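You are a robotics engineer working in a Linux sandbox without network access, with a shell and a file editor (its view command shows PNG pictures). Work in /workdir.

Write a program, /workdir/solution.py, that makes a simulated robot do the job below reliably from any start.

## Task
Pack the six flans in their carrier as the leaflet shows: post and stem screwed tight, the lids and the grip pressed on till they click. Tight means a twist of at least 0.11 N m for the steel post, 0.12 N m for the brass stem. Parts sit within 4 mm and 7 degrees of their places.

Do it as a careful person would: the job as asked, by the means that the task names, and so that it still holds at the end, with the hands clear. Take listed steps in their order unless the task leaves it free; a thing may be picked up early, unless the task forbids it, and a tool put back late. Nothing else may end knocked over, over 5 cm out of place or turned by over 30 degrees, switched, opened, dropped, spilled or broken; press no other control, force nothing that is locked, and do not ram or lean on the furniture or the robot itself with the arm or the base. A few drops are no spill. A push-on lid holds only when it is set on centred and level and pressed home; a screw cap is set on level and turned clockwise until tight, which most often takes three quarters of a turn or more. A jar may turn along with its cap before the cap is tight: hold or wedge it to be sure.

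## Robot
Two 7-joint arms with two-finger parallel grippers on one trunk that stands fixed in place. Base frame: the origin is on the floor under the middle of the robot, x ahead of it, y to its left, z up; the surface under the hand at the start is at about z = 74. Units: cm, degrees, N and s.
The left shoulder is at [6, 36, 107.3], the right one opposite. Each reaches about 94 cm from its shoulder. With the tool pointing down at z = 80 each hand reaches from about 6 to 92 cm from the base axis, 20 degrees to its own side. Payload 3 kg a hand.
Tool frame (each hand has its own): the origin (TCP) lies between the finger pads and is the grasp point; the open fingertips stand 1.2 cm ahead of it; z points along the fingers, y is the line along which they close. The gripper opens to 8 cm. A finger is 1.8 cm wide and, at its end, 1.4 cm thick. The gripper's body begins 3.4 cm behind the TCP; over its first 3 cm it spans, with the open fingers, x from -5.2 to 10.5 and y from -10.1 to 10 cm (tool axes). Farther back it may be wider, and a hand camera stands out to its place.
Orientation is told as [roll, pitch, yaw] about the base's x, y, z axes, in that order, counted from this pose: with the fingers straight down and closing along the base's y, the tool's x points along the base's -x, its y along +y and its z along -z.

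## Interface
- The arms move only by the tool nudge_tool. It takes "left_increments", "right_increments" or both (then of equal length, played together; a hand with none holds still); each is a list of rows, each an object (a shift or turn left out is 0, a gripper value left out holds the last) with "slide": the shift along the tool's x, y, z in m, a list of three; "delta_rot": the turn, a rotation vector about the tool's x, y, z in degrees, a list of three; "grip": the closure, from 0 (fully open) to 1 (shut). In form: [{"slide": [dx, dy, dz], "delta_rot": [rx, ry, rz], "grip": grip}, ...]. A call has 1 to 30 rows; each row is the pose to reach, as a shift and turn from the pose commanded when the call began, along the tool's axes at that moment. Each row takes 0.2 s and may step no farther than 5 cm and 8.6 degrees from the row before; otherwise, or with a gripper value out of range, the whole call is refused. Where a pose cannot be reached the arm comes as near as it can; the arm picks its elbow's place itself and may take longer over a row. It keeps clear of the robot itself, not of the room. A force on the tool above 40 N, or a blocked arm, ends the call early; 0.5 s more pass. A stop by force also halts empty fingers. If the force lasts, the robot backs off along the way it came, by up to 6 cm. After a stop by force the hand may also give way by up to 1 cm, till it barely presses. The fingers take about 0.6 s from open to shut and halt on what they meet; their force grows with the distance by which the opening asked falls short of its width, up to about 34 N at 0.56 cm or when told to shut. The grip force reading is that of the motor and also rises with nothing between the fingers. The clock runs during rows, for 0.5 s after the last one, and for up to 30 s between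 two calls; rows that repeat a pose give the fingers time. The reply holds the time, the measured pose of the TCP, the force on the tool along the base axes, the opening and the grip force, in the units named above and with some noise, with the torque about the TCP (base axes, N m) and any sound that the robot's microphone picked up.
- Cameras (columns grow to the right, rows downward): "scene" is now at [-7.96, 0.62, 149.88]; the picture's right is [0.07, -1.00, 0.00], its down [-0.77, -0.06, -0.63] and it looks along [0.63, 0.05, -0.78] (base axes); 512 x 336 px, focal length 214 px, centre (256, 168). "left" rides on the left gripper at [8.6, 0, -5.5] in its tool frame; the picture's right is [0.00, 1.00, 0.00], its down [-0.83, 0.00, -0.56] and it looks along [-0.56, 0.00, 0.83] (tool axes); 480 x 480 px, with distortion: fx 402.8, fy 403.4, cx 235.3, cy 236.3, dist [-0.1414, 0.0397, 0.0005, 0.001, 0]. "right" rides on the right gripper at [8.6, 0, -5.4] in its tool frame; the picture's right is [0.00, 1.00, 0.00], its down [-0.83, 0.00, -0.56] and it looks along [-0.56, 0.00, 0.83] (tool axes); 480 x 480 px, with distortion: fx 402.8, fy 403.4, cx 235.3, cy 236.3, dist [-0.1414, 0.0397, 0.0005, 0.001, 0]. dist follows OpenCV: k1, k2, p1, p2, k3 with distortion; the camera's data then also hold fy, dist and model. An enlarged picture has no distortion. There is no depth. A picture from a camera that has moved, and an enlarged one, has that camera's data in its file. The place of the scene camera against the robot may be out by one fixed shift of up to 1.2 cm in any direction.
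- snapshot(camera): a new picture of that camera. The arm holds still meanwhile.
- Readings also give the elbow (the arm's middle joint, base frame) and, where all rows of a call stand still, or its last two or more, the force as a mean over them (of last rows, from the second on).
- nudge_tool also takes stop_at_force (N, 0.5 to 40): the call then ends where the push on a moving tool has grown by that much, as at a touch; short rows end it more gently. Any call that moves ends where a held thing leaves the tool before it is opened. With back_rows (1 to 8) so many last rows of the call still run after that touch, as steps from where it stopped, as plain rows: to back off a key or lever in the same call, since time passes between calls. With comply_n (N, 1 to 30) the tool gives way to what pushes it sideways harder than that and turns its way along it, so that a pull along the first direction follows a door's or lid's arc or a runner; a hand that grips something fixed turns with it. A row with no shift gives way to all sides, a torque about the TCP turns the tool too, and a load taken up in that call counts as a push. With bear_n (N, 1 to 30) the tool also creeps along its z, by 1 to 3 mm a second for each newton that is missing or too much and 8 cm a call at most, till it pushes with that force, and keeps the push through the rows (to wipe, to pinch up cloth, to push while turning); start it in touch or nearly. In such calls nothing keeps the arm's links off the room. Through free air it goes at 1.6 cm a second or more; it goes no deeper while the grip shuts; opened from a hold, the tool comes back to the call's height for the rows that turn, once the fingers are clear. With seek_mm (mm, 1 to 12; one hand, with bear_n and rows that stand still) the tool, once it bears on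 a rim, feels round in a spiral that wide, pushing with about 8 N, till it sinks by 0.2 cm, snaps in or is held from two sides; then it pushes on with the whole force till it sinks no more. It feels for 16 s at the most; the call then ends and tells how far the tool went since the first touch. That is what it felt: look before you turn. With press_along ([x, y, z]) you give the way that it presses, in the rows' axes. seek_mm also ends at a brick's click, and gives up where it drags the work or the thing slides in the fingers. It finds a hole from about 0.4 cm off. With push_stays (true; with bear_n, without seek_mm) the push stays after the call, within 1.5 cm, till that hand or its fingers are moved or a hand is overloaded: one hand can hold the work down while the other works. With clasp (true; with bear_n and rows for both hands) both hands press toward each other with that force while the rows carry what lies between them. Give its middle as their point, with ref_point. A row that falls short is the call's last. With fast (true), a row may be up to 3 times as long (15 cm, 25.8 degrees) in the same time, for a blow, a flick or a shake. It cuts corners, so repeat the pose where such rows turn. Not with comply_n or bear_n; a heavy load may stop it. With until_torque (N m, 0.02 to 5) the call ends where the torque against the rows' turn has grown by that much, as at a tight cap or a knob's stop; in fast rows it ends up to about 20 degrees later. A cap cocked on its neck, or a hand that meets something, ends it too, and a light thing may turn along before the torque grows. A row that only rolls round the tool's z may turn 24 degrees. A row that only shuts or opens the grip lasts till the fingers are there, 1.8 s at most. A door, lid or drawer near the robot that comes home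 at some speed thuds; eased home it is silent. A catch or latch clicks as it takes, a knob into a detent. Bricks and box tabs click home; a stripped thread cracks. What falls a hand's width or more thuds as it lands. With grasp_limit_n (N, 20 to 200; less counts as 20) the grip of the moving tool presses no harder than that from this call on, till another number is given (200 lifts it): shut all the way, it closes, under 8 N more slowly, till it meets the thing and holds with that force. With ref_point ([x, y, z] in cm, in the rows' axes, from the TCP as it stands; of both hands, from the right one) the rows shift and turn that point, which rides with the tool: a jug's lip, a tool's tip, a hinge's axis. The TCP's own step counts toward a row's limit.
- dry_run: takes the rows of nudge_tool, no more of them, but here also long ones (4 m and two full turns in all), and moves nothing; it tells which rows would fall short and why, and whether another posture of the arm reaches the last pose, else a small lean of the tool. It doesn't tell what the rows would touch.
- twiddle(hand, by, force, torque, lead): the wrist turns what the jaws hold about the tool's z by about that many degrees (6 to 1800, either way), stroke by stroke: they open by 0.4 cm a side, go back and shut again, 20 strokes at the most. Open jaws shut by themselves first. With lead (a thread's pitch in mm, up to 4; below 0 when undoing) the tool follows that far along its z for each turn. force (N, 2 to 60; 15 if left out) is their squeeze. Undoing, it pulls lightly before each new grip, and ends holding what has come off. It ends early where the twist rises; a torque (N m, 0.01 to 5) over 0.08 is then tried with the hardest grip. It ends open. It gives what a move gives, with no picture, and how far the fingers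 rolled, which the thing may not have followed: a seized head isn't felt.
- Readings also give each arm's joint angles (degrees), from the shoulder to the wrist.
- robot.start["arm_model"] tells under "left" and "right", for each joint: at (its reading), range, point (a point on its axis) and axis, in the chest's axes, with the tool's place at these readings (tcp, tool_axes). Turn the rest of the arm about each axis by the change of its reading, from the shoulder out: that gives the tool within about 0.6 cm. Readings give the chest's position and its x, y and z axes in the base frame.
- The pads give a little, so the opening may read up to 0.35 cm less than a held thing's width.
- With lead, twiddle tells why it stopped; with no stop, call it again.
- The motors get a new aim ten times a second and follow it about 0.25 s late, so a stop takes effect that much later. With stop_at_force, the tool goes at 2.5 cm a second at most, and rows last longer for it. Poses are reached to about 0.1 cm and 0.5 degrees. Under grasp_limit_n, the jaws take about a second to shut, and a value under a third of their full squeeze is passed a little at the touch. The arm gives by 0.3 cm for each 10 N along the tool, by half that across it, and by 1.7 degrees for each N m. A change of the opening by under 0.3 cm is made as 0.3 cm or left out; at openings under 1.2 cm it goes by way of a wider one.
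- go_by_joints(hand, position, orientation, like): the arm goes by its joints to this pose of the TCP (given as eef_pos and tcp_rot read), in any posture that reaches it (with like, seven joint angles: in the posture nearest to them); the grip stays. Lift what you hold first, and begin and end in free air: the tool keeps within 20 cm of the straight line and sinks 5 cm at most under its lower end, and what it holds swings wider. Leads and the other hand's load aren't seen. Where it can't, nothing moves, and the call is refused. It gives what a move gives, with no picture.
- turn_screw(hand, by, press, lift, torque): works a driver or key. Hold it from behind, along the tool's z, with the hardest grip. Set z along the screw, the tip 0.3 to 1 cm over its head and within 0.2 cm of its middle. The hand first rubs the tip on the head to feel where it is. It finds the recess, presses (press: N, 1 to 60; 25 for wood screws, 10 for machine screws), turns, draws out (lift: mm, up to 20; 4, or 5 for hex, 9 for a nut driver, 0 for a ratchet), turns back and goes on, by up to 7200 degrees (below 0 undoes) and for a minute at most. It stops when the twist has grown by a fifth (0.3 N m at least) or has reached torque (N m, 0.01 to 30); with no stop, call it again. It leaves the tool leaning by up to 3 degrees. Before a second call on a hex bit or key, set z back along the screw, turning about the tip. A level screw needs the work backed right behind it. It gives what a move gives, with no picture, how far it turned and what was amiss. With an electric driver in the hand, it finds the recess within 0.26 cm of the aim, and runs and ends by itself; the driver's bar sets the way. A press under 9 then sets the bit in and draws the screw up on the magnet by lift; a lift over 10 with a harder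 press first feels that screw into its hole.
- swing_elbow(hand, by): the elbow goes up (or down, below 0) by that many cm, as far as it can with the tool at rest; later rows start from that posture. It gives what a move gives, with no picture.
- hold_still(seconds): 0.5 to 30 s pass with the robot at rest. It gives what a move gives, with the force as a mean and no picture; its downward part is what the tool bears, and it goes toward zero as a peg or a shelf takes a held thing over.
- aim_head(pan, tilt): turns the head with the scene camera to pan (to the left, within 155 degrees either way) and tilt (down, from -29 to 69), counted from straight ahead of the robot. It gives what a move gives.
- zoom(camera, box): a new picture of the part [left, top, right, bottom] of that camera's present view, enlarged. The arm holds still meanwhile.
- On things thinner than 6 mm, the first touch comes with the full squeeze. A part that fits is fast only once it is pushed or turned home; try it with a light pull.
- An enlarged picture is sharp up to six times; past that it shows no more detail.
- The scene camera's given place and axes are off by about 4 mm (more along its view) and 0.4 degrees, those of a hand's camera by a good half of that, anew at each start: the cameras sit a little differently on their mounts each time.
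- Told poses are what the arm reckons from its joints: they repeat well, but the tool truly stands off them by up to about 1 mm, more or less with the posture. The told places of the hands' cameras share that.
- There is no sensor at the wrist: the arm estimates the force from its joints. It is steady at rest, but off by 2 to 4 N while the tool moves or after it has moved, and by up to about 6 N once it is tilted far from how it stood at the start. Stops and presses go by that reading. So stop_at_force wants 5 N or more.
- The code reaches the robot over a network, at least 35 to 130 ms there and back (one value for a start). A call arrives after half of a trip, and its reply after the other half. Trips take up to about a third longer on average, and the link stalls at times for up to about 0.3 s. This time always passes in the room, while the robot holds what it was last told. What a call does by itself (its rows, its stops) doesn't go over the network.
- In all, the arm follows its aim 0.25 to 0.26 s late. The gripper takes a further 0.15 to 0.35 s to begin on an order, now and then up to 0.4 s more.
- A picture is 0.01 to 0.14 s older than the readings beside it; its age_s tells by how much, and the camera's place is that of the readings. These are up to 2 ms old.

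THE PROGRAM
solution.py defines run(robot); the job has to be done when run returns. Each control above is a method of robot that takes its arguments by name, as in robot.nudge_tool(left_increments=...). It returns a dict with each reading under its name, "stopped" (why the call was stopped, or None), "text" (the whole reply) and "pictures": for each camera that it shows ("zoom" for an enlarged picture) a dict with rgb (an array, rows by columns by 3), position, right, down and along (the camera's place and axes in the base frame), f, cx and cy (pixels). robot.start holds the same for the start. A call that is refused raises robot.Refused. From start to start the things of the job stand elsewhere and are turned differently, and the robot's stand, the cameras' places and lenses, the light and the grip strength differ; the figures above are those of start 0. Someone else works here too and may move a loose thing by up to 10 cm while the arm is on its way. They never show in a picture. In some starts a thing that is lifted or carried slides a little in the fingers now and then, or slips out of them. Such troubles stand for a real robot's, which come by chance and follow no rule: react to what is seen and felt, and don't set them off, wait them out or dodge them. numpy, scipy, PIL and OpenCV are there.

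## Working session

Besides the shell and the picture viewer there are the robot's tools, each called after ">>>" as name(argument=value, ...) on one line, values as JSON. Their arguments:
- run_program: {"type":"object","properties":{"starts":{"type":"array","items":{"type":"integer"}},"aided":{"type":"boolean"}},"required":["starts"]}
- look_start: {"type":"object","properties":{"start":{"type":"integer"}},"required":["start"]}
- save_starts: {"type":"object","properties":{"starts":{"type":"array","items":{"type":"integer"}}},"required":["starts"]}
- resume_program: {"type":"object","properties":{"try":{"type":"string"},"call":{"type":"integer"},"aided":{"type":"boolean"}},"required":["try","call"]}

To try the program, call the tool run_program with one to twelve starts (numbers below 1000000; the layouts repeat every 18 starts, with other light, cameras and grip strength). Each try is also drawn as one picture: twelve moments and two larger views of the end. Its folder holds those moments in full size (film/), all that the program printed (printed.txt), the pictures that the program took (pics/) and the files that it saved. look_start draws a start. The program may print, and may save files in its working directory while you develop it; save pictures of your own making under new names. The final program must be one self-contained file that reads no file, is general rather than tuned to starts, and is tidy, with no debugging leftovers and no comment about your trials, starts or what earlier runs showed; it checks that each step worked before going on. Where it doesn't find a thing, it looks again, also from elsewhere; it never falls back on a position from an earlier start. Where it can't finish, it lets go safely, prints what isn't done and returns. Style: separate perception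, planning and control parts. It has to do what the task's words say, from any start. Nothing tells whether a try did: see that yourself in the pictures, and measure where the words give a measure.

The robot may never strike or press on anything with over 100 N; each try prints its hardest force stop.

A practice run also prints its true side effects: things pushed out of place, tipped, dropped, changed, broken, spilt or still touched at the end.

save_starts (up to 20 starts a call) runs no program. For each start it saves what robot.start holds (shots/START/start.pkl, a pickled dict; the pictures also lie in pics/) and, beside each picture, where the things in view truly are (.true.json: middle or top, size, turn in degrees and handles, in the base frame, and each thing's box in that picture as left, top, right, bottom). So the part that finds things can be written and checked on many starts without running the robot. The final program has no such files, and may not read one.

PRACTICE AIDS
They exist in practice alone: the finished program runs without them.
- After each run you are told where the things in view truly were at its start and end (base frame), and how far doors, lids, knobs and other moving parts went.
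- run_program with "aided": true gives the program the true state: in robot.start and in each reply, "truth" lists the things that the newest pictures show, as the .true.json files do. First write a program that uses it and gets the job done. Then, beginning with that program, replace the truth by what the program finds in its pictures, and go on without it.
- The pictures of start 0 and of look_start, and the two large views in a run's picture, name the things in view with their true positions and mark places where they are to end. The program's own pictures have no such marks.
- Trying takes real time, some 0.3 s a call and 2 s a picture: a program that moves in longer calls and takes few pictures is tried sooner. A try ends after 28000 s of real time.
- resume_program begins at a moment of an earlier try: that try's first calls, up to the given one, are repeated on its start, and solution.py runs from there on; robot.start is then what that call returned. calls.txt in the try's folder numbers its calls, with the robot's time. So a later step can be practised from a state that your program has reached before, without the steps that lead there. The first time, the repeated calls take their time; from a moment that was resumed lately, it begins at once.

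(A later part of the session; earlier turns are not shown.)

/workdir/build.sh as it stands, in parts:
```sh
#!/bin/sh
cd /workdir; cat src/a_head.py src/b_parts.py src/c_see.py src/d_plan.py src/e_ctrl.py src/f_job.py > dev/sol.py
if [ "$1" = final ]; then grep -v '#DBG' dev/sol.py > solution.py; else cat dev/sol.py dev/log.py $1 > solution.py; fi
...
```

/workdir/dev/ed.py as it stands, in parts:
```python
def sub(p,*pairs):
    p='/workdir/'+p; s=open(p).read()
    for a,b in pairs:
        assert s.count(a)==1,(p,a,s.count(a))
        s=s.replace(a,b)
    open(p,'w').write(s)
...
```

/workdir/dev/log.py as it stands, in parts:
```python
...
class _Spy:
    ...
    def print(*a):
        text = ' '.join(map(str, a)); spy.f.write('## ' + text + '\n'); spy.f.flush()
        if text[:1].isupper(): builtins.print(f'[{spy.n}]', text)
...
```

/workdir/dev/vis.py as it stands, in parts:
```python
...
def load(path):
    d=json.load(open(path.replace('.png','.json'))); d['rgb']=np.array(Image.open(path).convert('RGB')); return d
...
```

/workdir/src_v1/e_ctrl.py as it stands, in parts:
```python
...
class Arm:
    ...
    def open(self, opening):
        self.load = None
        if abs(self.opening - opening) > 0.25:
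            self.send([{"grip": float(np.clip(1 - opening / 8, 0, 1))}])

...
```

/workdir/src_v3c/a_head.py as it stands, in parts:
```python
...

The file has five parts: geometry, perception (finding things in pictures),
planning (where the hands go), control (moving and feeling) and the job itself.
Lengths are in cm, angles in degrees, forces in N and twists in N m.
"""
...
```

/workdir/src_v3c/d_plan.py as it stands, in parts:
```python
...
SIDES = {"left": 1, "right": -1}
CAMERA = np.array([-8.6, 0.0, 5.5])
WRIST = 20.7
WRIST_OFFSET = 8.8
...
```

View /tmp/a.png

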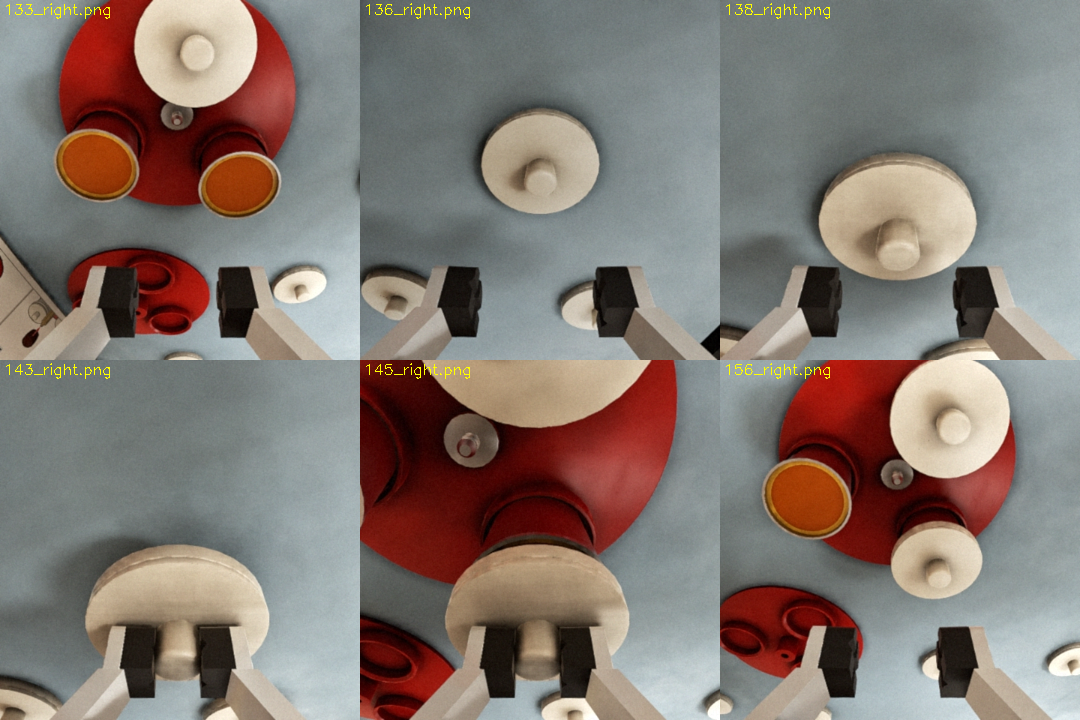

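```bash
cd /workdir && cat > dev/pre.py <<'E'
import glob,json,cv2,numpy as np,sys
run,k,before,after=sys.argv[1],int(sys.argv[2]),int(sys.argv[3]),int(sys.argv[4])
A=sorted(glob.glob(f'runs/{run}/pics/*.png'),key=lambda f:int(f.split('/')[-1].split('_')[0]))
S=[i for i,f in enumerate(A) if f.endswith('_scene.png')]
print([A[i].split('/')[-1] for i in S])
i=S[k]
H=lambda L:[f for f in L if f.endswith('left.png') or f.endswith('right.png')]
F=H(A[:i])[-before:]+H(A[i:])[:after]
ims=[]
np.set_printoptions(suppress=True)
for f in F:
    d=json.load(open(f[:-4]+'.json')); print(f.split('/')[-1],np.round(d['position'],2),np.round(d['along'],2))
    im=cv2.resize(cv2.imread(f),(300,300)); cv2.putText(im,f.split('/')[-1],(3,14),0,0.5,(0,255,255)); ims.append(im)
while len(ims)%4: ims.append(0*ims[0])
cv2.imwrite('/tmp/a.png',np.vstack([np.hstack(ims[j:j+4]) for j in range(0,len(ims),4)]))
E
python dev/pre.py 030_start128 -1 3 5
```

```text
['000_scene.png', '005_scene.png', '042_scene.png', '045_scene.png', '168_scene.png']
156_right.png [59.81 -9.65 96.48] [-0.07  0.55 -0.83]
161_left.png [76.64 45.78 88.61] [ 0.43 -0.36 -0.83]
163_left.png [77.22 45.83 83.77] [ 0.43 -0.37 -0.83]
174_left.png [50.36 -1.19 96.39] [ 0.56 -0.   -0.83]
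178_left.png [76.68 45.84 88.85] [ 0.43 -0.36 -0.83]
180_left.png [77.21 45.78 83.67] [ 0.43 -0.36 -0.83]
184_left.png [77.14 45.74 84.12] [ 0.43 -0.36 -0.83]
186_left.png [58.27  5.19 88.01] [ 0.41 -0.39 -0.83]
```

View /tmp/a.png

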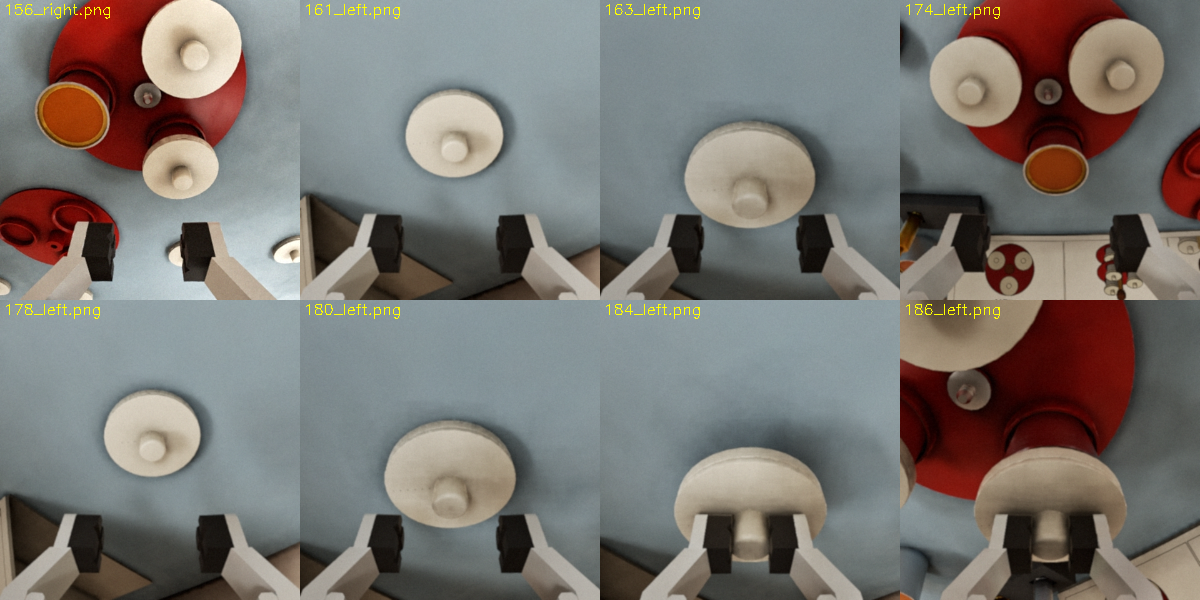

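```bash
cd /workdir && python dev/pre.py 030_start125 -2 3 13
```

```text
['000_scene.png', '005_scene.png', '043_scene.png', '046_scene.png', '399_scene.png', '429_scene.png']
385_right.png [ 73.79 -17.57  88.04] [-0.47  0.39 -0.79]
387_right.png [ 73.38 -17.5   83.91] [-0.48  0.4  -0.78]
391_right.png [ 73.26 -17.26  83.44] [-0.48  0.4  -0.78]
405_right.png [ 40.22 -10.13 104.82] [ 0.57  0.   -0.82]
408_right.png [ 73.67 -17.51  87.82] [-0.48  0.39 -0.79]
410_right.png [ 73.4  -17.54  83.95] [-0.47  0.4  -0.78]
419_right.png [ 58.82   3.09 105.42] [ 0.26 -0.5  -0.83]
421_right.png [ 51.04 -17.75 105.36] [ 0.52  0.21 -0.83]
423_right.png [ 72.63 -26.91 105.39] [-0.21  0.52 -0.83]
426_right.png [ 82.17  -6.65 105.4 ] [-0.53 -0.17 -0.83]
435_right.png [ 39.89 -10.17 104.78] [ 0.57  0.   -0.82]
438_right.png [ 74.33 -17.64  87.88] [-0.47  0.4  -0.79]
440_right.png [ 73.98 -17.47  83.98] [-0.47  0.4  -0.79]
444_right.png [ 73.77 -17.43  83.45] [-0.47  0.4  -0.79]
446_right.png [ 55.11 -16.51 100.05] [-0.43  0.44 -0.79]
455_right.png [ 54.61 -16.12 104.78] [-0.39  0.4  -0.83]
```

View /tmp/a.png

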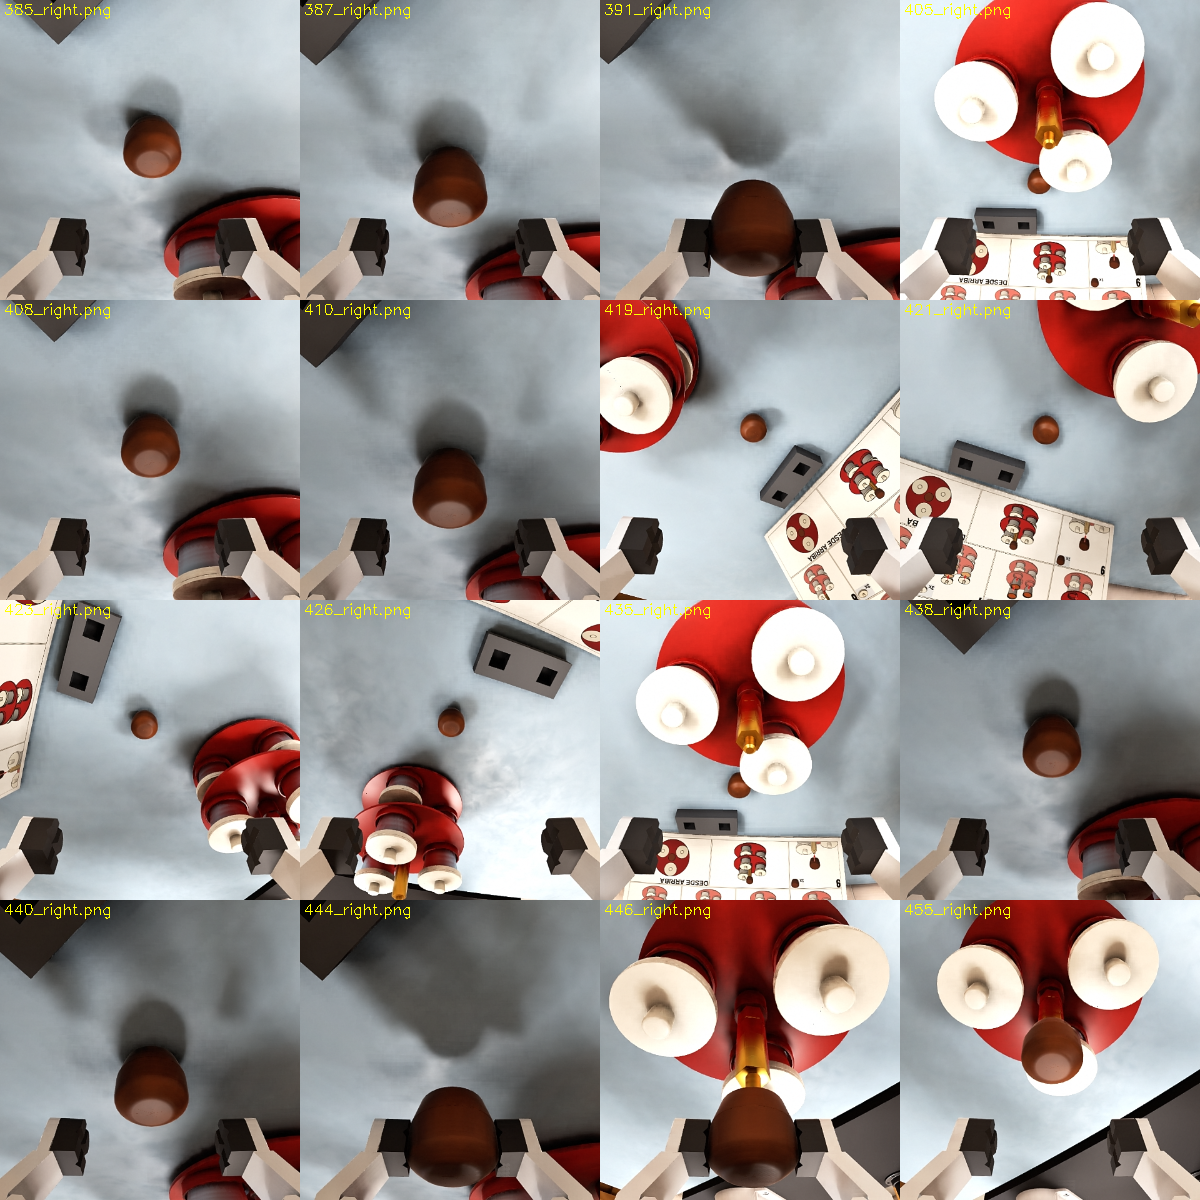

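```bash
cd /workdir && python - <<'E'
import ast,re,collections
s=open('solution.py').read(); t=ast.parse(s)
names=collections.Counter(re.findall(r'[A-Za-z_]\w*',s))
defs=[n.name for n in ast.walk(t) if isinstance(n,(ast.FunctionDef,ast.ClassDef))]
defs+=[x.id for n in t.body if isinstance(n,ast.Assign) for y in n.targets for x in ast.walk(y) if isinstance(x,ast.Name)]
print('unused',[d for d in defs if names[d]<2])
for f in ast.walk(t):
    if isinstance(f,ast.FunctionDef):
        st={x.id for x in ast.walk(f) if isinstance(x,ast.Name) and isinstance(x.ctx,ast.Store)}|{a.arg for a in f.args.args}
        ld={x.id for x in ast.walk(f) if isinstance(x,ast.Name) and isinstance(x.ctx,ast.Load)}
        u=st-ld-{'_','self'}
        if u: print(f.name,u)
print(max(map(len,s.splitlines())),len(s.splitlines()),re.findall(r'print\(.*',s), re.findall(r'open\(|truth|DBG|pickle',s))
E
grep -n "#" solution.py | grep -v -- "-----" | cut -c1-160
```

```text
unused ['__matmul__', 'CAMERA']
120 1987 ['print("The six flans are packed.")', 'print(f"Giving up: {trouble}. Not done: {\', \'.join(slot.part.name for slot in to_do)}.")', 'print(f"Setback: {mishap}.")', 'print(f"The hand isn\'t back at rest: {mishap}.")'] []
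21:# Geometry
25:TABLE_FRONT = 26.0  # the table's edge is nearer to the robot than this
109:# The parts of the carrier
132:    redness: tuple      # range of log(red / green) inside the shape
133:    yellowness: tuple   # range of log(green / blue)
134:    solids: tuple       # (radius, height) of the cylinders that enclose it
135:    grasp: float        # height at which the pads take it
136:    width: float        # its width there
137:    opening: float      # opening of the fingers on their way round it
138:    entry: float        # how far above its place it begins to meet its seat
139:    gap: float          # how far above its place it may rest before it is pressed or screwed home
140:    symmetry: int = 10  # step between the turns that are as good as each other
142:    waist: tuple = None     # height and width at which it is taken when it lies, if not as when it stands
203:# For parts that have fallen: the outline of the bulk, and marks that tell the top from the foot.
246:    tier: Pose = None   # set once the tier is on the post
250:    racked: list = field(default_factory=lambda: list(SCREWED))     # the parts that stand in the holder
379:# Perception: outlines in pictures
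456:    in_view: np.ndarray     # for each picture and shape, the share of the outline that is in view
457:    support: np.ndarray     # and the share that is borne out
566:# Perception: the things of the job
742:# Perception: things that may have fallen, in pictures from several sides
894:# Planning
896:# A hand's frame lies at the TCP with z up through the wrist, y along the
897:# closing of the fingers and the camera on its -x side.
1304:# Control
1307:TO_TOOL = np.array([-1.0, 1.0, -1.0])   # from the hand's frame to the robot's tool frame
1341:        self.clicked = False    # whether a click was heard since the load was taken
1529:# The job: looking
1684:# The job: packing
1688:TIER_GIVE = 0.3     # how far the loose tier dips under a mould that is set down on it
1699:        self.last_hold = None   # the side and pose of the hand that brought the last part
1735:    # -- taking and putting down
1764:                # The tier will hide the carrier from the hand that brings it.
1831:    # -- fitting
1878:    # -- checking
1934:    # -- setbacks
```

>>> run_program(starts=[136,137,138,139,140,141,142,143,144,145,146,147])

```text
start 136: the program ran to its end; ended at 860 s after 396 calls; force stops 0; side effects: none; picture: runs/031_start136/film.png
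truly, at the start (base frame, cm): flan carrier base middle [44.1, 9.0, 75.4], turned -33.0 degrees; upper flan tier middle [69.5, 22.8, 75.2], turned -87.0 degrees; filled flan mould middle [63.6, -25.4, 76.3], turned 63.0 degrees; filled flan mould middle [58.5, -35.5, 76.3], turned 13.0 degrees; filled flan mould middle [62.9, -45.2, 76.3], turned 48.0 degrees; filled flan mould middle [47.4, -35.2, 76.3], turned 109.0 degrees; filled flan mould middle [65.5, -8.8, 76.3], turned -39.0 degrees; filled flan mould middle [39.9, -13.3, 76.3], turned -25.0 degrees; steel post middle [76.1, -13.1, 79.6], turned -84.0 degrees; brass stem middle [76.7, -19.5, 78.1], turned -84.0 degrees; wooden grip middle [67.6, -16.2, 75.6], turned -177.0 degrees; white flan lid middle [52.0, 47.5, 75.1], turned -13.0 degrees; white flan lid middle [53.7, 30.6, 75.1], turned -69.0 degrees; white flan lid middle [37.3, 29.6, 75.1], turned 16.0 degrees; white flan lid middle [63.3, 46.4, 75.1], turned 110.0 degrees; white flan lid middle [86.4, 31.6, 75.1], turned 68.0 degrees
truly, at the end (base frame, cm): flan carrier base middle [44.1, 9.0, 75.4], turned -33.0 degrees; upper flan tier middle [44.1, 9.1, 83.6], turned -34.0 degrees; filled flan mould middle [46.7, 3.9, 77.5], turned 89.0 degrees; filled flan mould middle [47.2, 13.7, 85.1], turned 9.0 degrees; filled flan mould middle [46.6, 4.1, 85.1], turned 64.0 degrees; filled flan mould middle [38.5, 9.4, 85.1], turned 76.0 degrees; filled flan mould middle [38.3, 9.3, 77.5], turned 60.0 degrees; steel post middle [44.1, 9.0, 80.8], turned -63.0 degrees; brass stem middle [44.1, 9.0, 88.5], turned -74.0 degrees; wooden grip middle [44.1, 9.0, 92.6], turned 179.0 degrees; white flan lid middle [38.5, 9.4, 88.0], turned -7.0 degrees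; white flan lid middle [47.2, 13.7, 88.0], turned -72.0 degrees; white flan lid middle [38.3, 9.3, 80.4], turned 12.0 degrees; white flan lid middle [46.6, 4.1, 88.0], turned 65.0 degrees; white flan lid middle [46.7, 3.9, 80.4], turned 108.0 degrees
Setback: the lid isn't under the fingers.
The six flans are packed.

start 137: the program ran to its end; ended at 856 s after 400 calls; force stops 0; side effects: none; picture: runs/031_start137/film.png
truly, at the start (base frame, cm): flan carrier base middle [65.0, -5.0, 75.4], turned -90.0 degrees; upper flan tier middle [72.5, 16.4, 75.2], turned -91.0 degrees; filled flan mould middle [49.7, -17.9, 76.3], turned 71.0 degrees; filled flan mould middle [88.7, -36.6, 76.3], turned -62.0 degrees; filled flan mould middle [66.5, -47.5, 76.3], turned 81.0 degrees; filled flan mould middle [58.2, -24.3, 76.3], turned 97.0 degrees; filled flan mould middle [50.1, -7.5, 76.3], turned 109.0 degrees; filled flan mould middle [58.0, -36.5, 76.3], turned -109.0 degrees; steel post middle [75.1, -27.4, 79.6], turned -102.0 degrees; brass stem middle [73.8, -33.7, 78.1], turned -102.0 degrees; wooden grip middle [79.6, -13.5, 75.6], turned -61.0 degrees; white flan lid middle [49.3, 6.4, 75.1], turned -145.0 degrees; white flan lid middle [55.9, 17.8, 75.1], turned -4.0 degrees; white flan lid middle [39.7, 28.5, 75.1], turned -70.0 degrees; white flan lid middle [55.3, 34.2, 75.1], turned -84.0 degrees; white flan lid middle [85.5, 39.5, 75.1], turned -144.0 degrees
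truly, at the end (base frame, cm): flan carrier base middle [65.0, -5.0, 75.4], turned -90.0 degrees; upper flan tier middle [65.0, -4.9, 83.6], turned -91.0 degrees; filled flan mould middle [62.1, 0.1, 77.5], turned 71.0 degrees; filled flan mould middle [62.1, 0.0, 85.1], turned -2.0 degrees; filled flan mould middle [62.1, -9.8, 85.1], turned 97.0 degrees; filled flan mould middle [62.1, -9.8, 77.5], turned 109.0 degrees; filled flan mould middle [70.5, -5.0, 85.1], turned -119.0 degrees; steel post middle [65.0, -5.0, 80.8], turned -120.0 degrees; brass stem middle [65.0, -5.0, 88.5], turned -136.0 degrees; wooden grip middle [65.0, -5.0, 92.6], turned -58.0 degrees; white flan lid middle [62.1, 0.1, 80.4], turned -145.0 degrees; white flan lid middle [62.1, -9.8, 88.0], turned -4.0 degrees; white flan lid middle [62.1, 0.0, 88.0], turned -70.0 degrees; white flan lid middle [70.5, -5.0, 88.0], turned -83.0 degrees; white flan lid middle [62.1, -9.8, 80.4], turned 80.0 degrees
Setback: the wooden grip isn't where it was.
The six flans are packed.

start 138: the program ran to its end; ended at 766 s after 356 calls; force stops 0; side effects: none; picture: runs/031_start138/film.png
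truly, at the start (base frame, cm): flan carrier base middle [60.0, 5.0, 75.4], turned -90.0 degrees; upper flan tier middle [67.4, 27.8, 75.2], turned 95.0 degrees; filled flan mould middle [55.1, -33.5, 76.3], turned 128.0 degrees; filled flan mould middle [55.3, -17.5, 76.3], turned 82.0 degrees; filled flan mould middle [34.6, -16.9, 76.3], turned 83.0 degrees; filled flan mould middle [64.8, -13.4, 76.3], turned 16.0 degrees; filled flan mould middle [74.6, 5.9, 76.3], turned 67.0 degrees; filled flan mould middle [69.5, -26.9, 76.3], turned -17.0 degrees; steel post middle [75.7, -10.4, 79.6], turned -85.0 degrees; brass stem middle [76.3, -16.8, 78.1], turned -85.0 degrees; wooden grip middle [82.6, 35.7, 75.6], turned -145.0 degrees; white flan lid middle [45.1, -2.4, 75.1], turned 91.0 degrees; white flan lid middle [36.4, 36.2, 75.1], turned -104.0 degrees; white flan lid middle [37.4, 21.0, 75.1], turned 108.0 degrees; white flan lid middle [50.8, 43.7, 75.1], turned 173.0 degrees; white flan lid middle [79.2, 45.9, 75.1], turned 134.0 degrees
truly, at the end (base frame, cm): flan carrier base middle [59.9, 5.0, 75.4], turned -90.0 degrees; upper flan tier middle [60.0, 5.0, 83.6], turned 148.0 degrees; filled flan mould middle [57.3, 10.1, 85.1], turned 176.0 degrees; filled flan mould middle [57.0, 0.3, 85.1], turned 81.0 degrees; filled flan mould middle [57.2, 9.9, 77.5], turned 103.0 degrees; filled flan mould middle [57.1, 0.2, 77.5], turned 16.0 degrees; filled flan mould middle [65.6, 5.0, 77.5], turned 67.0 degrees; filled flan mould middle [65.6, 4.9, 85.1], turned -40.0 degrees; steel post middle [59.9, 5.0, 80.8], turned -60.0 degrees; brass stem middle [59.9, 5.0, 88.5], turned -78.0 degrees; wooden grip middle [59.9, 5.0, 92.6], turned -147.0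 degrees; white flan lid middle [57.1, 0.2, 80.4], turned 90.0 degrees; white flan lid middle [57.0, 0.3, 88.0], turned -107.0 degrees; white flan lid middle [57.3, 10.1, 88.0], turned 106.0 degrees; white flan lid middle [65.6, 4.9, 88.0], turned 133.0 degrees; white flan lid middle [65.6, 5.0, 80.4], turned 51.0 degrees
The six flans are packed.

start 139: the program ran to its end; ended at 909 s after 420 calls; force stops 0; side effects: none; picture: runs/031_start139/film.png
truly, at the start (base frame, cm): flan carrier base middle [62.1, -4.6, 75.4], turned -3.0 degrees; upper flan tier middle [70.4, 18.6, 75.2], turned -96.0 degrees; filled flan mould middle [45.3, -23.8, 76.3], turned -162.0 degrees; filled flan mould middle [32.4, -27.9, 76.3], turned -150.0 degrees; filled flan mould middle [52.3, -37.8, 76.3], turned 161.0 degrees; filled flan mould middle [62.0, -32.6, 76.3], turned 41.0 degrees; filled flan mould middle [62.7, -20.1, 76.3], turned -177.0 degrees; filled flan mould middle [73.0, -40.0, 76.3], turned -35.0 degrees; steel post middle [76.5, -19.6, 79.6], turned -95.0 degrees; brass stem middle [75.9, -26.0, 78.1], turned -95.0 degrees; wooden grip middle [56.0, 10.8, 75.6], turned 155.0 degrees; white flan lid middle [45.6, 4.5, 75.1], turned -176.0 degrees; white flan lid middle [34.2, 8.7, 75.1], turned -27.0 degrees; white flan lid middle [47.3, 20.9, 75.1], turned -74.0 degrees; white flan lid middle [49.5, 34.5, 75.1], turned 6.0 degrees; white flan lid middle [67.7, 42.0, 75.1], turned 146.0 degrees
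truly, at the end (base frame, cm): flan carrier base middle [61.9, -4.6, 75.4], turned -4.0 degrees; upper flan tier middle [61.9, -4.5, 83.6], turned -125.0 degrees; filled flan mould middle [56.9, -7.0, 77.5], turned 174.0 degrees; filled flan mould middle [62.3, 1.1, 85.1], turned 153.0 degrees; filled flan mould middle [56.7, -6.9, 85.1], turned 157.0 degrees; filled flan mould middle [66.5, -7.7, 85.1], turned -15.0 degrees; filled flan mould middle [66.7, -7.8, 77.5], turned -120.0 degrees; filled flan mould middle [62.4, 1.1, 77.5], turned -19.0 degrees; steel post middle [61.9, -4.6, 80.8], turned -94.0 degrees; brass stem middle [61.9, -4.6, 88.5], turned 129.0 degrees; wooden grip middle [61.9, -4.6, 92.6], turned 151.0 degrees; white flan lid middle [56.9, -7.0, 80.4], turned -180.0 degrees; white flan lid middle [56.7, -6.9, 88.0], turned -35.0 degrees; white flan lid middle [66.5, -7.7, 88.0], turned -67.0 degrees; white flan lid middle [62.3, 1.1, 88.0], turned 1.0 degrees; white flan lid middle [62.4, 1.1, 80.4], turned 148.0 degrees
Setback: the flan mould slipped out of the fingers.
Setback: the upper tier slipped out of the fingers.
The six flans are packed.

start 140: the program ran to its end; ended at 764 s after 376 calls; force stops 0; side effects: none; picture: runs/031_start140/film.png
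truly, at the start (base frame, cm): flan carrier base middle [64.0, -13.8, 75.4], turned -89.0 degrees; upper flan tier middle [74.3, 11.9, 75.2], turned -74.0 degrees; filled flan mould middle [59.4, -50.1, 76.3], turned 167.0 degrees; filled flan mould middle [37.9, -34.4, 76.3], turned -178.0 degrees; filled flan mould middle [77.0, -50.3, 76.3], turned 27.0 degrees; filled flan mould middle [49.3, -23.9, 76.3], turned -9.0 degrees; filled flan mould middle [61.4, -27.9, 76.3], turned -74.0 degrees; filled flan mould middle [69.7, -31.7, 76.3], turned -171.0 degrees; steel post middle [78.8, -17.5, 79.6], turned -84.0 degrees; brass stem middle [79.5, -23.8, 78.1], turned -84.0 degrees; wooden grip middle [79.1, -9.5, 75.6], turned -25.0 degrees; white flan lid middle [54.2, 11.6, 75.1], turned 100.0 degrees; white flan lid middle [45.3, -7.0, 75.1], turned 38.0 degrees; white flan lid middle [38.9, 15.1, 75.1], turned -148.0 degrees; white flan lid middle [80.5, 30.0, 75.1], turned 5.0 degrees; white flan lid middle [70.9, 32.1, 75.1], turned -66.0 degrees
truly, at the end (base frame, cm): flan carrier base middle [64.0, -13.8, 75.4], turned -90.0 degrees; upper flan tier middle [64.0, -13.7, 83.6], turned -90.0 degrees; filled flan mould middle [61.2, -18.6, 85.1], turned 169.0 degrees; filled flan mould middle [61.1, -8.8, 85.1], turned -176.0 degrees; filled flan mould middle [69.6, -13.8, 85.1], turned 26.0 degrees; filled flan mould middle [61.1, -8.9, 77.5], turned 21.0 degrees; filled flan mould middle [61.1, -18.7, 77.5], turned -93.0 degrees; filled flan mould middle [69.7, -13.9, 77.5], turned 160.0 degrees; steel post middle [64.0, -13.8, 80.8], turned -61.0 degrees; brass stem middle [64.0, -13.8, 88.5], turned -78.0 degrees; wooden grip middle [64.0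, -13.8, 92.6], turned -5.0 degrees; white flan lid middle [61.1, -8.8, 88.0], turned 100.0 degrees; white flan lid middle [61.1, -8.9, 80.4], turned 39.0 degrees; white flan lid middle [69.6, -13.8, 88.0], turned -65.0 degrees; white flan lid middle [61.2, -18.6, 88.0], turned -46.0 degrees
The six flans are packed.

start 141: the program ran to its end; ended at 936 s after 416 calls; force stops 0; side effects: none; picture: runs/031_start141/film.png
truly, at the start (base frame, cm): flan carrier base middle [61.3, 10.7, 75.4], turned -92.0 degrees; upper flan tier middle [70.4, 33.2, 75.2], turned -87.0 degrees; filled flan mould middle [55.0, -11.8, 76.3], turned 159.0 degrees; filled flan mould middle [42.2, 6.1, 76.3], turned 50.0 degrees; filled flan mould middle [47.1, -20.3, 76.3], turned -94.0 degrees; filled flan mould middle [65.5, -8.2, 76.3], turned -39.0 degrees; filled flan mould middle [44.4, -5.0, 76.3], turned 25.0 degrees; filled flan mould middle [58.7, -27.3, 76.3], turned -159.0 degrees; steel post middle [76.2, 4.3, 79.6], turned -84.0 degrees; brass stem middle [76.9, -2.0, 78.1], turned -84.0 degrees; wooden grip middle [75.7, 18.6, 75.6], turned 68.0 degrees; white flan lid middle [43.8, 21.5, 75.1], turned 3.0 degrees; white flan lid middle [54.3, 28.2, 75.1], turned 35.0 degrees; white flan lid middle [33.5, 37.6, 75.1], turned -61.0 degrees; white flan lid middle [78.4, 57.5, 75.1], turned -74.0 degrees; white flan lid middle [87.8, 42.9, 75.1], turned 67.0 degrees
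truly, at the end (base frame, cm): flan carrier base middle [61.2, 10.7, 75.4], turned -92.0 degrees; upper flan tier middle [61.1, 10.7, 83.6], turned -92.0 degrees; filled flan mould middle [58.4, 15.7, 85.1], turned -171.0 degrees; filled flan mould middle [58.2, 5.9, 85.1], turned -96.0 degrees; filled flan mould middle [58.2, 5.9, 77.5], turned 23.0 degrees; filled flan mould middle [66.7, 10.5, 85.1], turned -180.0 degrees; brass stem middle [61.2, 10.7, 88.5], turned -78.0 degrees; wooden grip middle [61.2, 10.7, 92.6], turned 112.0 degrees; white flan lid middle [58.4, 15.7, 88.0], turned 3.0 degrees; white flan lid middle [58.2, 5.9, 88.0], turned -63.0 degrees; white flan lid middle [66.7, 10.5, 88.0], turned 70.0 degrees; white flan lid middle [58.2, 5.9, 80.4], turned 141.0 degrees
Setback: the flan mould isn't where it was.
Setback: the wooden grip slipped out of the fingers.
The six flans are packed.

start 142: the program ran to its end; ended at 774 s after 370 calls; force stops 0; side effects: none; picture: runs/031_start142/film.png
truly, at the start (base frame, cm): flan carrier base middle [65.0, -5.0, 75.4], turned -90.0 degrees; upper flan tier middle [73.9, 14.9, 75.2], turned -93.0 degrees; filled flan mould middle [47.9, -7.2, 76.3], turned -81.0 degrees; filled flan mould middle [53.9, -19.7, 76.3], turned 118.0 degrees; filled flan mould middle [89.2, -38.1, 76.3], turned 7.0 degrees; filled flan mould middle [81.4, -37.5, 76.3], turned -4.0 degrees; filled flan mould middle [64.7, -28.0, 76.3], turned 44.0 degrees; filled flan mould middle [77.6, -49.8, 76.3], turned -58.0 degrees; steel post middle [81.8, -17.1, 79.6], turned -89.0 degrees; brass stem middle [81.9, -23.5, 78.1], turned -89.0 degrees; wooden grip middle [78.3, -9.1, 75.6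], turned 107.0 degrees; white flan lid middle [49.7, 3.3, 75.1], turned 177.0 degrees; white flan lid middle [50.1, 35.8, 75.1], turned 13.0 degrees; white flan lid middle [52.6, 18.3, 75.1], turned -48.0 degrees; white flan lid middle [67.6, 33.0, 75.1], turned 13.0 degrees; white flan lid middle [88.9, 29.5, 75.1], turned 72.0 degrees
truly, at the end (base frame, cm): flan carrier base middle [64.8, -5.1, 75.4], turned -90.0 degrees; upper flan tier middle [64.7, -5.0, 83.6], turned -91.0 degrees; filled flan mould middle [62.0, -0.1, 77.5], turned -72.0 degrees; filled flan mould middle [61.9, -9.9, 77.5], turned 117.0 degrees; filled flan mould middle [62.0, -0.1, 85.1], turned 97.0 degrees; filled flan mould middle [70.4, -5.2, 77.5], turned -5.0 degrees; filled flan mould middle [61.8, -9.8, 85.1], turned 40.0 degrees; filled flan mould middle [70.4, -5.2, 85.1], turned -60.0 degrees; steel post middle [64.8, -5.1, 80.8], turned -121.0 degrees; brass stem middle [64.8, -5.1, 88.5], turned -141.0 degrees; wooden grip middle [64.8, -5.1, 92.6], turned 115.0 degrees; white flan lid middle [62.0, -0.1, 80.4], turned 177.0 degrees; white flan lid middle [70.4, -5.2, 88.0], turned 13.0 degrees; white flan lid middle [62.0, -0.1, 88.0], turned -48.0 degrees; white flan lid middle [61.8, -9.8, 88.0], turned 40.0 degrees; white flan lid middle [61.9, -9.9, 80.4], turned 146.0 degrees
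The six flans are packed.

start 143: the program ran to its end; ended at 778 s after 370 calls; force stops 0; side effects: none; picture: runs/031_start143/film.png
truly, at the start (base frame, cm): flan carrier base middle [48.7, -10.2, 75.4], turned 174.0 degrees; upper flan tier middle [68.7, 11.8, 75.2], turned -88.0 degrees; filled flan mould middle [36.3, -37.1, 76.3], turned 174.0 degrees; filled flan mould middle [57.5, -39.8, 76.3], turned -68.0 degrees; filled flan mould middle [62.0, -49.1, 76.3], turned -11.0 degrees; filled flan mould middle [62.1, -30.8, 76.3], turned -111.0 degrees; filled flan mould middle [48.8, -50.5, 76.3], turned -154.0 degrees; filled flan mould middle [45.9, -26.7, 76.3], turned 112.0 degrees; steel post middle [76.9, -14.5, 79.6], turned -90.0 degrees; brass stem middle [76.8, -20.9, 78.1], turned -90.0 degrees; wooden grip middle [66.4, -11.6, 75.6], turned -97.0 degrees; white flan lid middle [41.8, 6.5, 75.1], turned -4.0 degrees; white flan lid middle [53.1, 9.1, 75.1], turned -94.0 degrees; white flan lid middle [44.4, 21.8, 75.1], turned -128.0 degrees; white flan lid middle [54.9, 30.9, 75.1], turned -155.0 degrees; white flan lid middle [66.6, 35.9, 75.1], turned -135.0 degrees
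truly, at the end (base frame, cm): flan carrier base middle [48.6, -10.2, 75.4], turned 174.0 degrees; upper flan tier middle [48.6, -10.2, 83.6], turned -67.0 degrees; filled flan mould middle [44.1, -6.7, 85.1], turned -175.0 degrees; filled flan mould middle [47.9, -15.7, 85.1], turned -64.0 degrees; filled flan mould middle [53.8, -8.0, 85.1], turned -18.0 degrees; filled flan mould middle [53.8, -8.0, 77.5], turned -108.0 degrees; filled flan mould middle [44.0, -6.8, 77.5], turned 159.0 degrees; filled flan mould middle [47.9, -15.9, 77.5], turned 114.0 degrees; steel post middle [48.6, -10.2, 80.8], turned -97.0 degrees; brass stem middle [48.6, -10.2, 88.5], turned -116.0 degrees; wooden grip middle [48.6, -10.2, 92.6], turned -104.0 degrees; white flan lid middle [44.0, -6.8, 80.4], turned -1.0 degrees; white flan lid middle [53.8, -8.0, 80.4], turned -91.0 degrees; white flan lid middle [44.1, -6.7, 88.0], turned -130.0 degrees; white flan lid middle [47.9, -15.7, 88.0], turned -162.0 degrees; white flan lid middle [53.8, -8.0, 88.0], turned -131.0 degrees
The six flans are packed.

start 144: the program ran to its end; ended at 803 s after 359 calls; force stops 0; side effects: none; picture: runs/031_start144/film.png
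truly, at the start (base frame, cm): flan carrier base middle [52.5, 4.3, 75.4], turned 171.0 degrees; upper flan tier middle [68.9, 29.9, 75.2], turned -79.0 degrees; filled flan mould middle [53.5, -10.5, 76.3], turned -90.0 degrees; filled flan mould middle [43.9, -39.1, 76.3], turned -36.0 degrees; filled flan mould middle [63.7, -38.5, 76.3], turned 34.0 degrees; filled flan mould middle [34.7, -3.6, 76.3], turned -173.0 degrees; filled flan mould middle [75.3, -31.6, 76.3], turned 128.0 degrees; filled flan mould middle [62.8, -17.8, 76.3], turned -30.0 degrees; steel post middle [73.6, -5.9, 79.6], turned -82.0 degrees; brass stem middle [74.5, -12.3, 78.1], turned -82.0 degrees; wooden grip middle [66.4, 3.4, 75.6], turned 94.0 degrees; white flan lid middle [53.1, 30.0, 75.1], turned -88.0 degrees; white flan lid middle [40.6, 40.2, 75.1], turned -11.0 degrees; white flan lid middle [52.9, 42.6, 75.1], turned -98.0 degrees; white flan lid middle [36.2, 14.3, 75.1], turned 139.0 degrees; white flan lid middle [66.2, 50.0, 75.1], turned -43.0 degrees
truly, at the end (base frame, cm): flan carrier base middle [52.4, 4.2, 75.4], turned 170.0 degrees; upper flan tier middle [52.3, 4.2, 83.6], turned -72.0 degrees; filled flan mould middle [51.3, -1.2, 77.5], turned -90.0 degrees; filled flan mould middle [51.2, -1.3, 85.1], turned -31.0 degrees; filled flan mould middle [48.2, 8.2, 85.1], turned -27.0 degrees; filled flan mould middle [48.1, 7.9, 77.5], turned -153.0 degrees; filled flan mould middle [57.8, 6.1, 77.5], turned 117.0 degrees; filled flan mould middle [57.7, 5.9, 85.1], turned -43.0 degrees; steel post middle [52.4, 4.2, 80.8], turned -101.0 degrees; brass stem middle [52.4, 4.2, 88.5], turned -176.0 degrees; wooden grip middle [52.4, 4.2, 92.6], turned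 30.0 degrees; white flan lid middle [51.2, -1.3, 88.0], turned -93.0 degrees; white flan lid middle [48.2, 8.2, 88.0], turned -12.0 degrees; white flan lid middle [57.7, 5.9, 88.0], turned -99.0 degrees; white flan lid middle [48.1, 7.9, 80.4], turned 140.0 degrees
The six flans are packed.

start 145: the program ran to its end; ended at 770 s after 367 calls; force stops 0; side effects: none; picture: runs/031_start145/film.png
truly, at the start (base frame, cm): flan carrier base middle [60.1, -5.9, 75.4], turned 4.0 degrees; upper flan tier middle [69.0, 21.5, 75.2], turned -90.0 degrees; filled flan mould middle [51.1, -24.4, 76.3], turned -70.0 degrees; filled flan mould middle [47.7, -35.6, 76.3], turned -5.0 degrees; filled flan mould middle [65.2, -20.4, 76.3], turned -84.0 degrees; filled flan mould middle [38.3, -13.7, 76.3], turned -101.0 degrees; filled flan mould middle [56.7, -34.1, 76.3], turned -118.0 degrees; filled flan mould middle [79.5, -41.2, 76.3], turned -57.0 degrees; steel post middle [74.1, -17.6, 79.6], turned -83.0 degrees; brass stem middle [74.9, -24.0, 78.1], turned -83.0 degrees; wooden grip middle [40.2, -3.4, 75.6], turned 81.0 degrees; white flan lid middle [38.4, 38.1, 75.1], turned 2.0 degrees; white flan lid middle [50.4, 15.4, 75.1], turned 67.0 degrees; white flan lid middle [71.1, 48.4, 75.1], turned -160.0 degrees; white flan lid middle [45.2, 28.0, 75.1], turned -22.0 degrees; white flan lid middle [83.2, 36.5, 75.1], turned -33.0 degrees
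truly, at the end (base frame, cm): flan carrier base middle [60.1, -5.9, 75.4], turned 4.0 degrees; upper flan tier middle [60.0, -5.9, 83.6], turned -115.0 degrees; filled flan mould middle [55.4, -9.1, 77.5], turned -85.0 degrees; filled flan mould middle [55.5, -9.2, 85.1], turned -12.0 degrees; filled flan mould middle [65.1, -8.4, 77.5], turned -140.0 degrees; filled flan mould middle [59.7, -0.4, 77.5], turned -97.0 degrees; filled flan mould middle [59.6, -0.4, 85.1], turned -92.0 degrees; filled flan mould middle [65.1, -8.3, 85.1], turned -94.0 degrees; steel post middle [60.1, -5.9, 80.8], turned -86.0 degrees; brass stem middle [60.1, -5.9, 88.5], turned -96.0 degrees; wooden grip middle [60.1, -5.9, 92.6], turned 86.0 degrees; white flan lid middle [55.4, -9.1, 80.4], turned 9.0 degrees; white flan lid middle [55.5, -9.2, 88.0], turned 69.0 degrees; white flan lid middle [59.6, -0.4, 88.0], turned -24.0 degrees; white flan lid middle [65.1, -8.3, 88.0], turned -38.0 degrees; white flan lid middle [65.1, -8.4, 80.4], turned 179.0 degrees
The six flans are packed.

start 146: the program ran to its end; ended at 775 s after 361 calls; force stops 0; side effects: none; picture: runs/031_start146/film.png
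truly, at the start (base frame, cm): flan carrier base middle [58.8, -1.3, 75.4], turned -83.0 degrees; upper flan tier middle [69.0, 21.5, 75.2], turned -90.0 degrees; filled flan mould middle [40.9, -2.5, 76.3], turned -97.0 degrees; filled flan mould middle [65.3, -22.3, 76.3], turned 98.0 degrees; filled flan mould middle [44.8, -17.0, 76.3], turned -75.0 degrees; filled flan mould middle [84.7, -20.7, 76.3], turned -76.0 degrees; filled flan mould middle [74.4, 3.9, 76.3], turned -170.0 degrees; filled flan mould middle [69.4, -42.4, 76.3], turned -6.0 degrees; steel post middle [75.6, -12.0, 79.6], turned -90.0 degrees; brass stem middle [75.6, -18.4, 78.1], turned -90.0 degrees; wooden grip middle [53.6, -15.5, 75.6], turned 67.0 degrees; white flan lid middle [40.1, 8.7, 75.1], turned -104.0 degrees; white flan lid middle [49.3, 23.4, 75.1], turned 80.0 degrees; white flan lid middle [32.7, 21.5, 75.1], turned -152.0 degrees; white flan lid middle [67.5, 40.5, 75.1], turned -161.0 degrees; white flan lid middle [83.6, 40.2, 75.1], turned -34.0 degrees
truly, at the end (base frame, cm): flan carrier base middle [58.8, -1.3, 75.4], turned -83.0 degrees; upper flan tier middle [58.8, -1.3, 83.6], turned -84.0 degrees; filled flan mould middle [55.3, 3.2, 77.5], turned -81.0 degrees; filled flan mould middle [64.3, -0.7, 85.1], turned 73.0 degrees; filled flan mould middle [56.6, -6.5, 77.5], turned -78.0 degrees; filled flan mould middle [55.4, 3.3, 85.1], turned -69.0 degrees; filled flan mould middle [64.4, -0.6, 77.5], turned -174.0 degrees; filled flan mould middle [56.5, -6.4, 85.1], turned -9.0 degrees; steel post middle [58.8, -1.3, 80.8], turned -53.0 degrees; brass stem middle [58.8, -1.3, 88.5], turned -133.0 degrees; wooden grip middle [58.8, -1.3, 92.6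], turned 63.0 degrees; white flan lid middle [55.3, 3.2, 80.4], turned -106.0 degrees; white flan lid middle [55.4, 3.3, 88.0], turned 77.0 degrees; white flan lid middle [56.5, -6.4, 88.0], turned -156.0 degrees; white flan lid middle [64.3, -0.7, 88.0], turned -163.0 degrees; white flan lid middle [56.6, -6.5, 80.4], turned 139.0 degrees
The six flans are packed.

start 147: the program ran to its end; ended at 784 s after 371 calls; force stops 0; side effects: none; picture: runs/031_start147/film.png
truly, at the start (base frame, cm): flan carrier base middle [54.6, -5.1, 75.4], turned -94.0 degrees; upper flan tier middle [69.7, 16.5, 75.2], turned -90.0 degrees; filled flan mould middle [69.9, -4.1, 76.3], turned 39.0 degrees; filled flan mould middle [40.5, -25.9, 76.3], turned -144.0 degrees; filled flan mould middle [68.4, -20.7, 76.3], turned -164.0 degrees; filled flan mould middle [78.1, -47.4, 76.3], turned 72.0 degrees; filled flan mould middle [88.9, -33.5, 76.3], turned -25.0 degrees; filled flan mould middle [57.0, -29.7, 76.3], turned -120.0 degrees; steel post middle [77.0, -20.3, 79.6], turned -91.0 degrees; brass stem middle [76.9, -26.7, 78.1], turned -91.0 degrees; wooden grip middle [74.3, -12.0, 75.6], turned 173.0 degrees; white flan lid middle [41.5, 13.2, 75.1], turned -51.0 degrees; white flan lid middle [48.1, 23.3, 75.1], turned -161.0 degrees; white flan lid middle [63.5, 32.7, 75.1], turned -149.0 degrees; white flan lid middle [41.6, 36.9, 75.1], turned -124.0 degrees; white flan lid middle [78.8, 37.4, 75.1], turned -148.0 degrees
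truly, at the end (base frame, cm): flan carrier base middle [54.6, -5.1, 75.4], turned -95.0 degrees; upper flan tier middle [54.6, -5.0, 83.6], turned -96.0 degrees; filled flan mould middle [60.3, -5.5, 77.5], turned 4.0 degrees; filled flan mould middle [51.5, -9.7, 77.5], turned -149.0 degrees; filled flan mould middle [52.2, 0.0, 77.5], turned 142.0 degrees; filled flan mould middle [60.2, -5.6, 85.1], turned 55.0 degrees; filled flan mould middle [52.2, 0.1, 85.1], turned 51.0 degrees; filled flan mould middle [51.4, -9.7, 85.1], turned -122.0 degrees; steel post middle [54.6, -5.1, 80.8], turned -124.0 degrees; brass stem middle [54.6, -5.1, 88.5], turned -75.0 degrees; wooden grip middle [54.6, -5.1, 92.6], turned 178.0 degrees; white flan lid middle [52.2, 0.1, 88.0], turned -44.0 degrees; white flan lid middle [51.4, -9.7, 88.0], turned -154.0 degrees; white flan lid middle [60.2, -5.6, 88.0], turned -145.0 degrees; white flan lid middle [51.5, -9.7, 80.4], turned 98.0 degrees
The six flans are packed.
```

```bash
cd /workdir && python - <<'E'
import sys; sys.path.insert(0,'dev')
from ed import *
sub('src/d_plan.py',('CAMERA = np.array([-8.6, 0.0, 5.5])\n',''))
sub('src/a_head.py',('''The file has five parts: geometry, perception (finding things in pictures),
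planning (where the hands go), control (moving and feeling) and the job itself.
''','''After some geometry and a model of the carrier come perception (finding things
in pictures), planning (where the hands go), control (moving and feeling) and
the job itself.
'''))
E
./build.sh final && diff solution_030.py solution.py; python -c "import solution; print(solution.run)"
```

```text
6,7c6,8
< The file has five parts: geometry, perception (finding things in pictures),
< planning (where the hands go), control (moving and feeling) and the job itself.
---
> After some geometry and a model of the carrier come perception (finding things
> in pictures), planning (where the hands go), control (moving and feeling) and
> the job itself.
900d900
< CAMERA = np.array([-8.6, 0.0, 5.5])
<function run at 0x7fa5f68cfb00>
```

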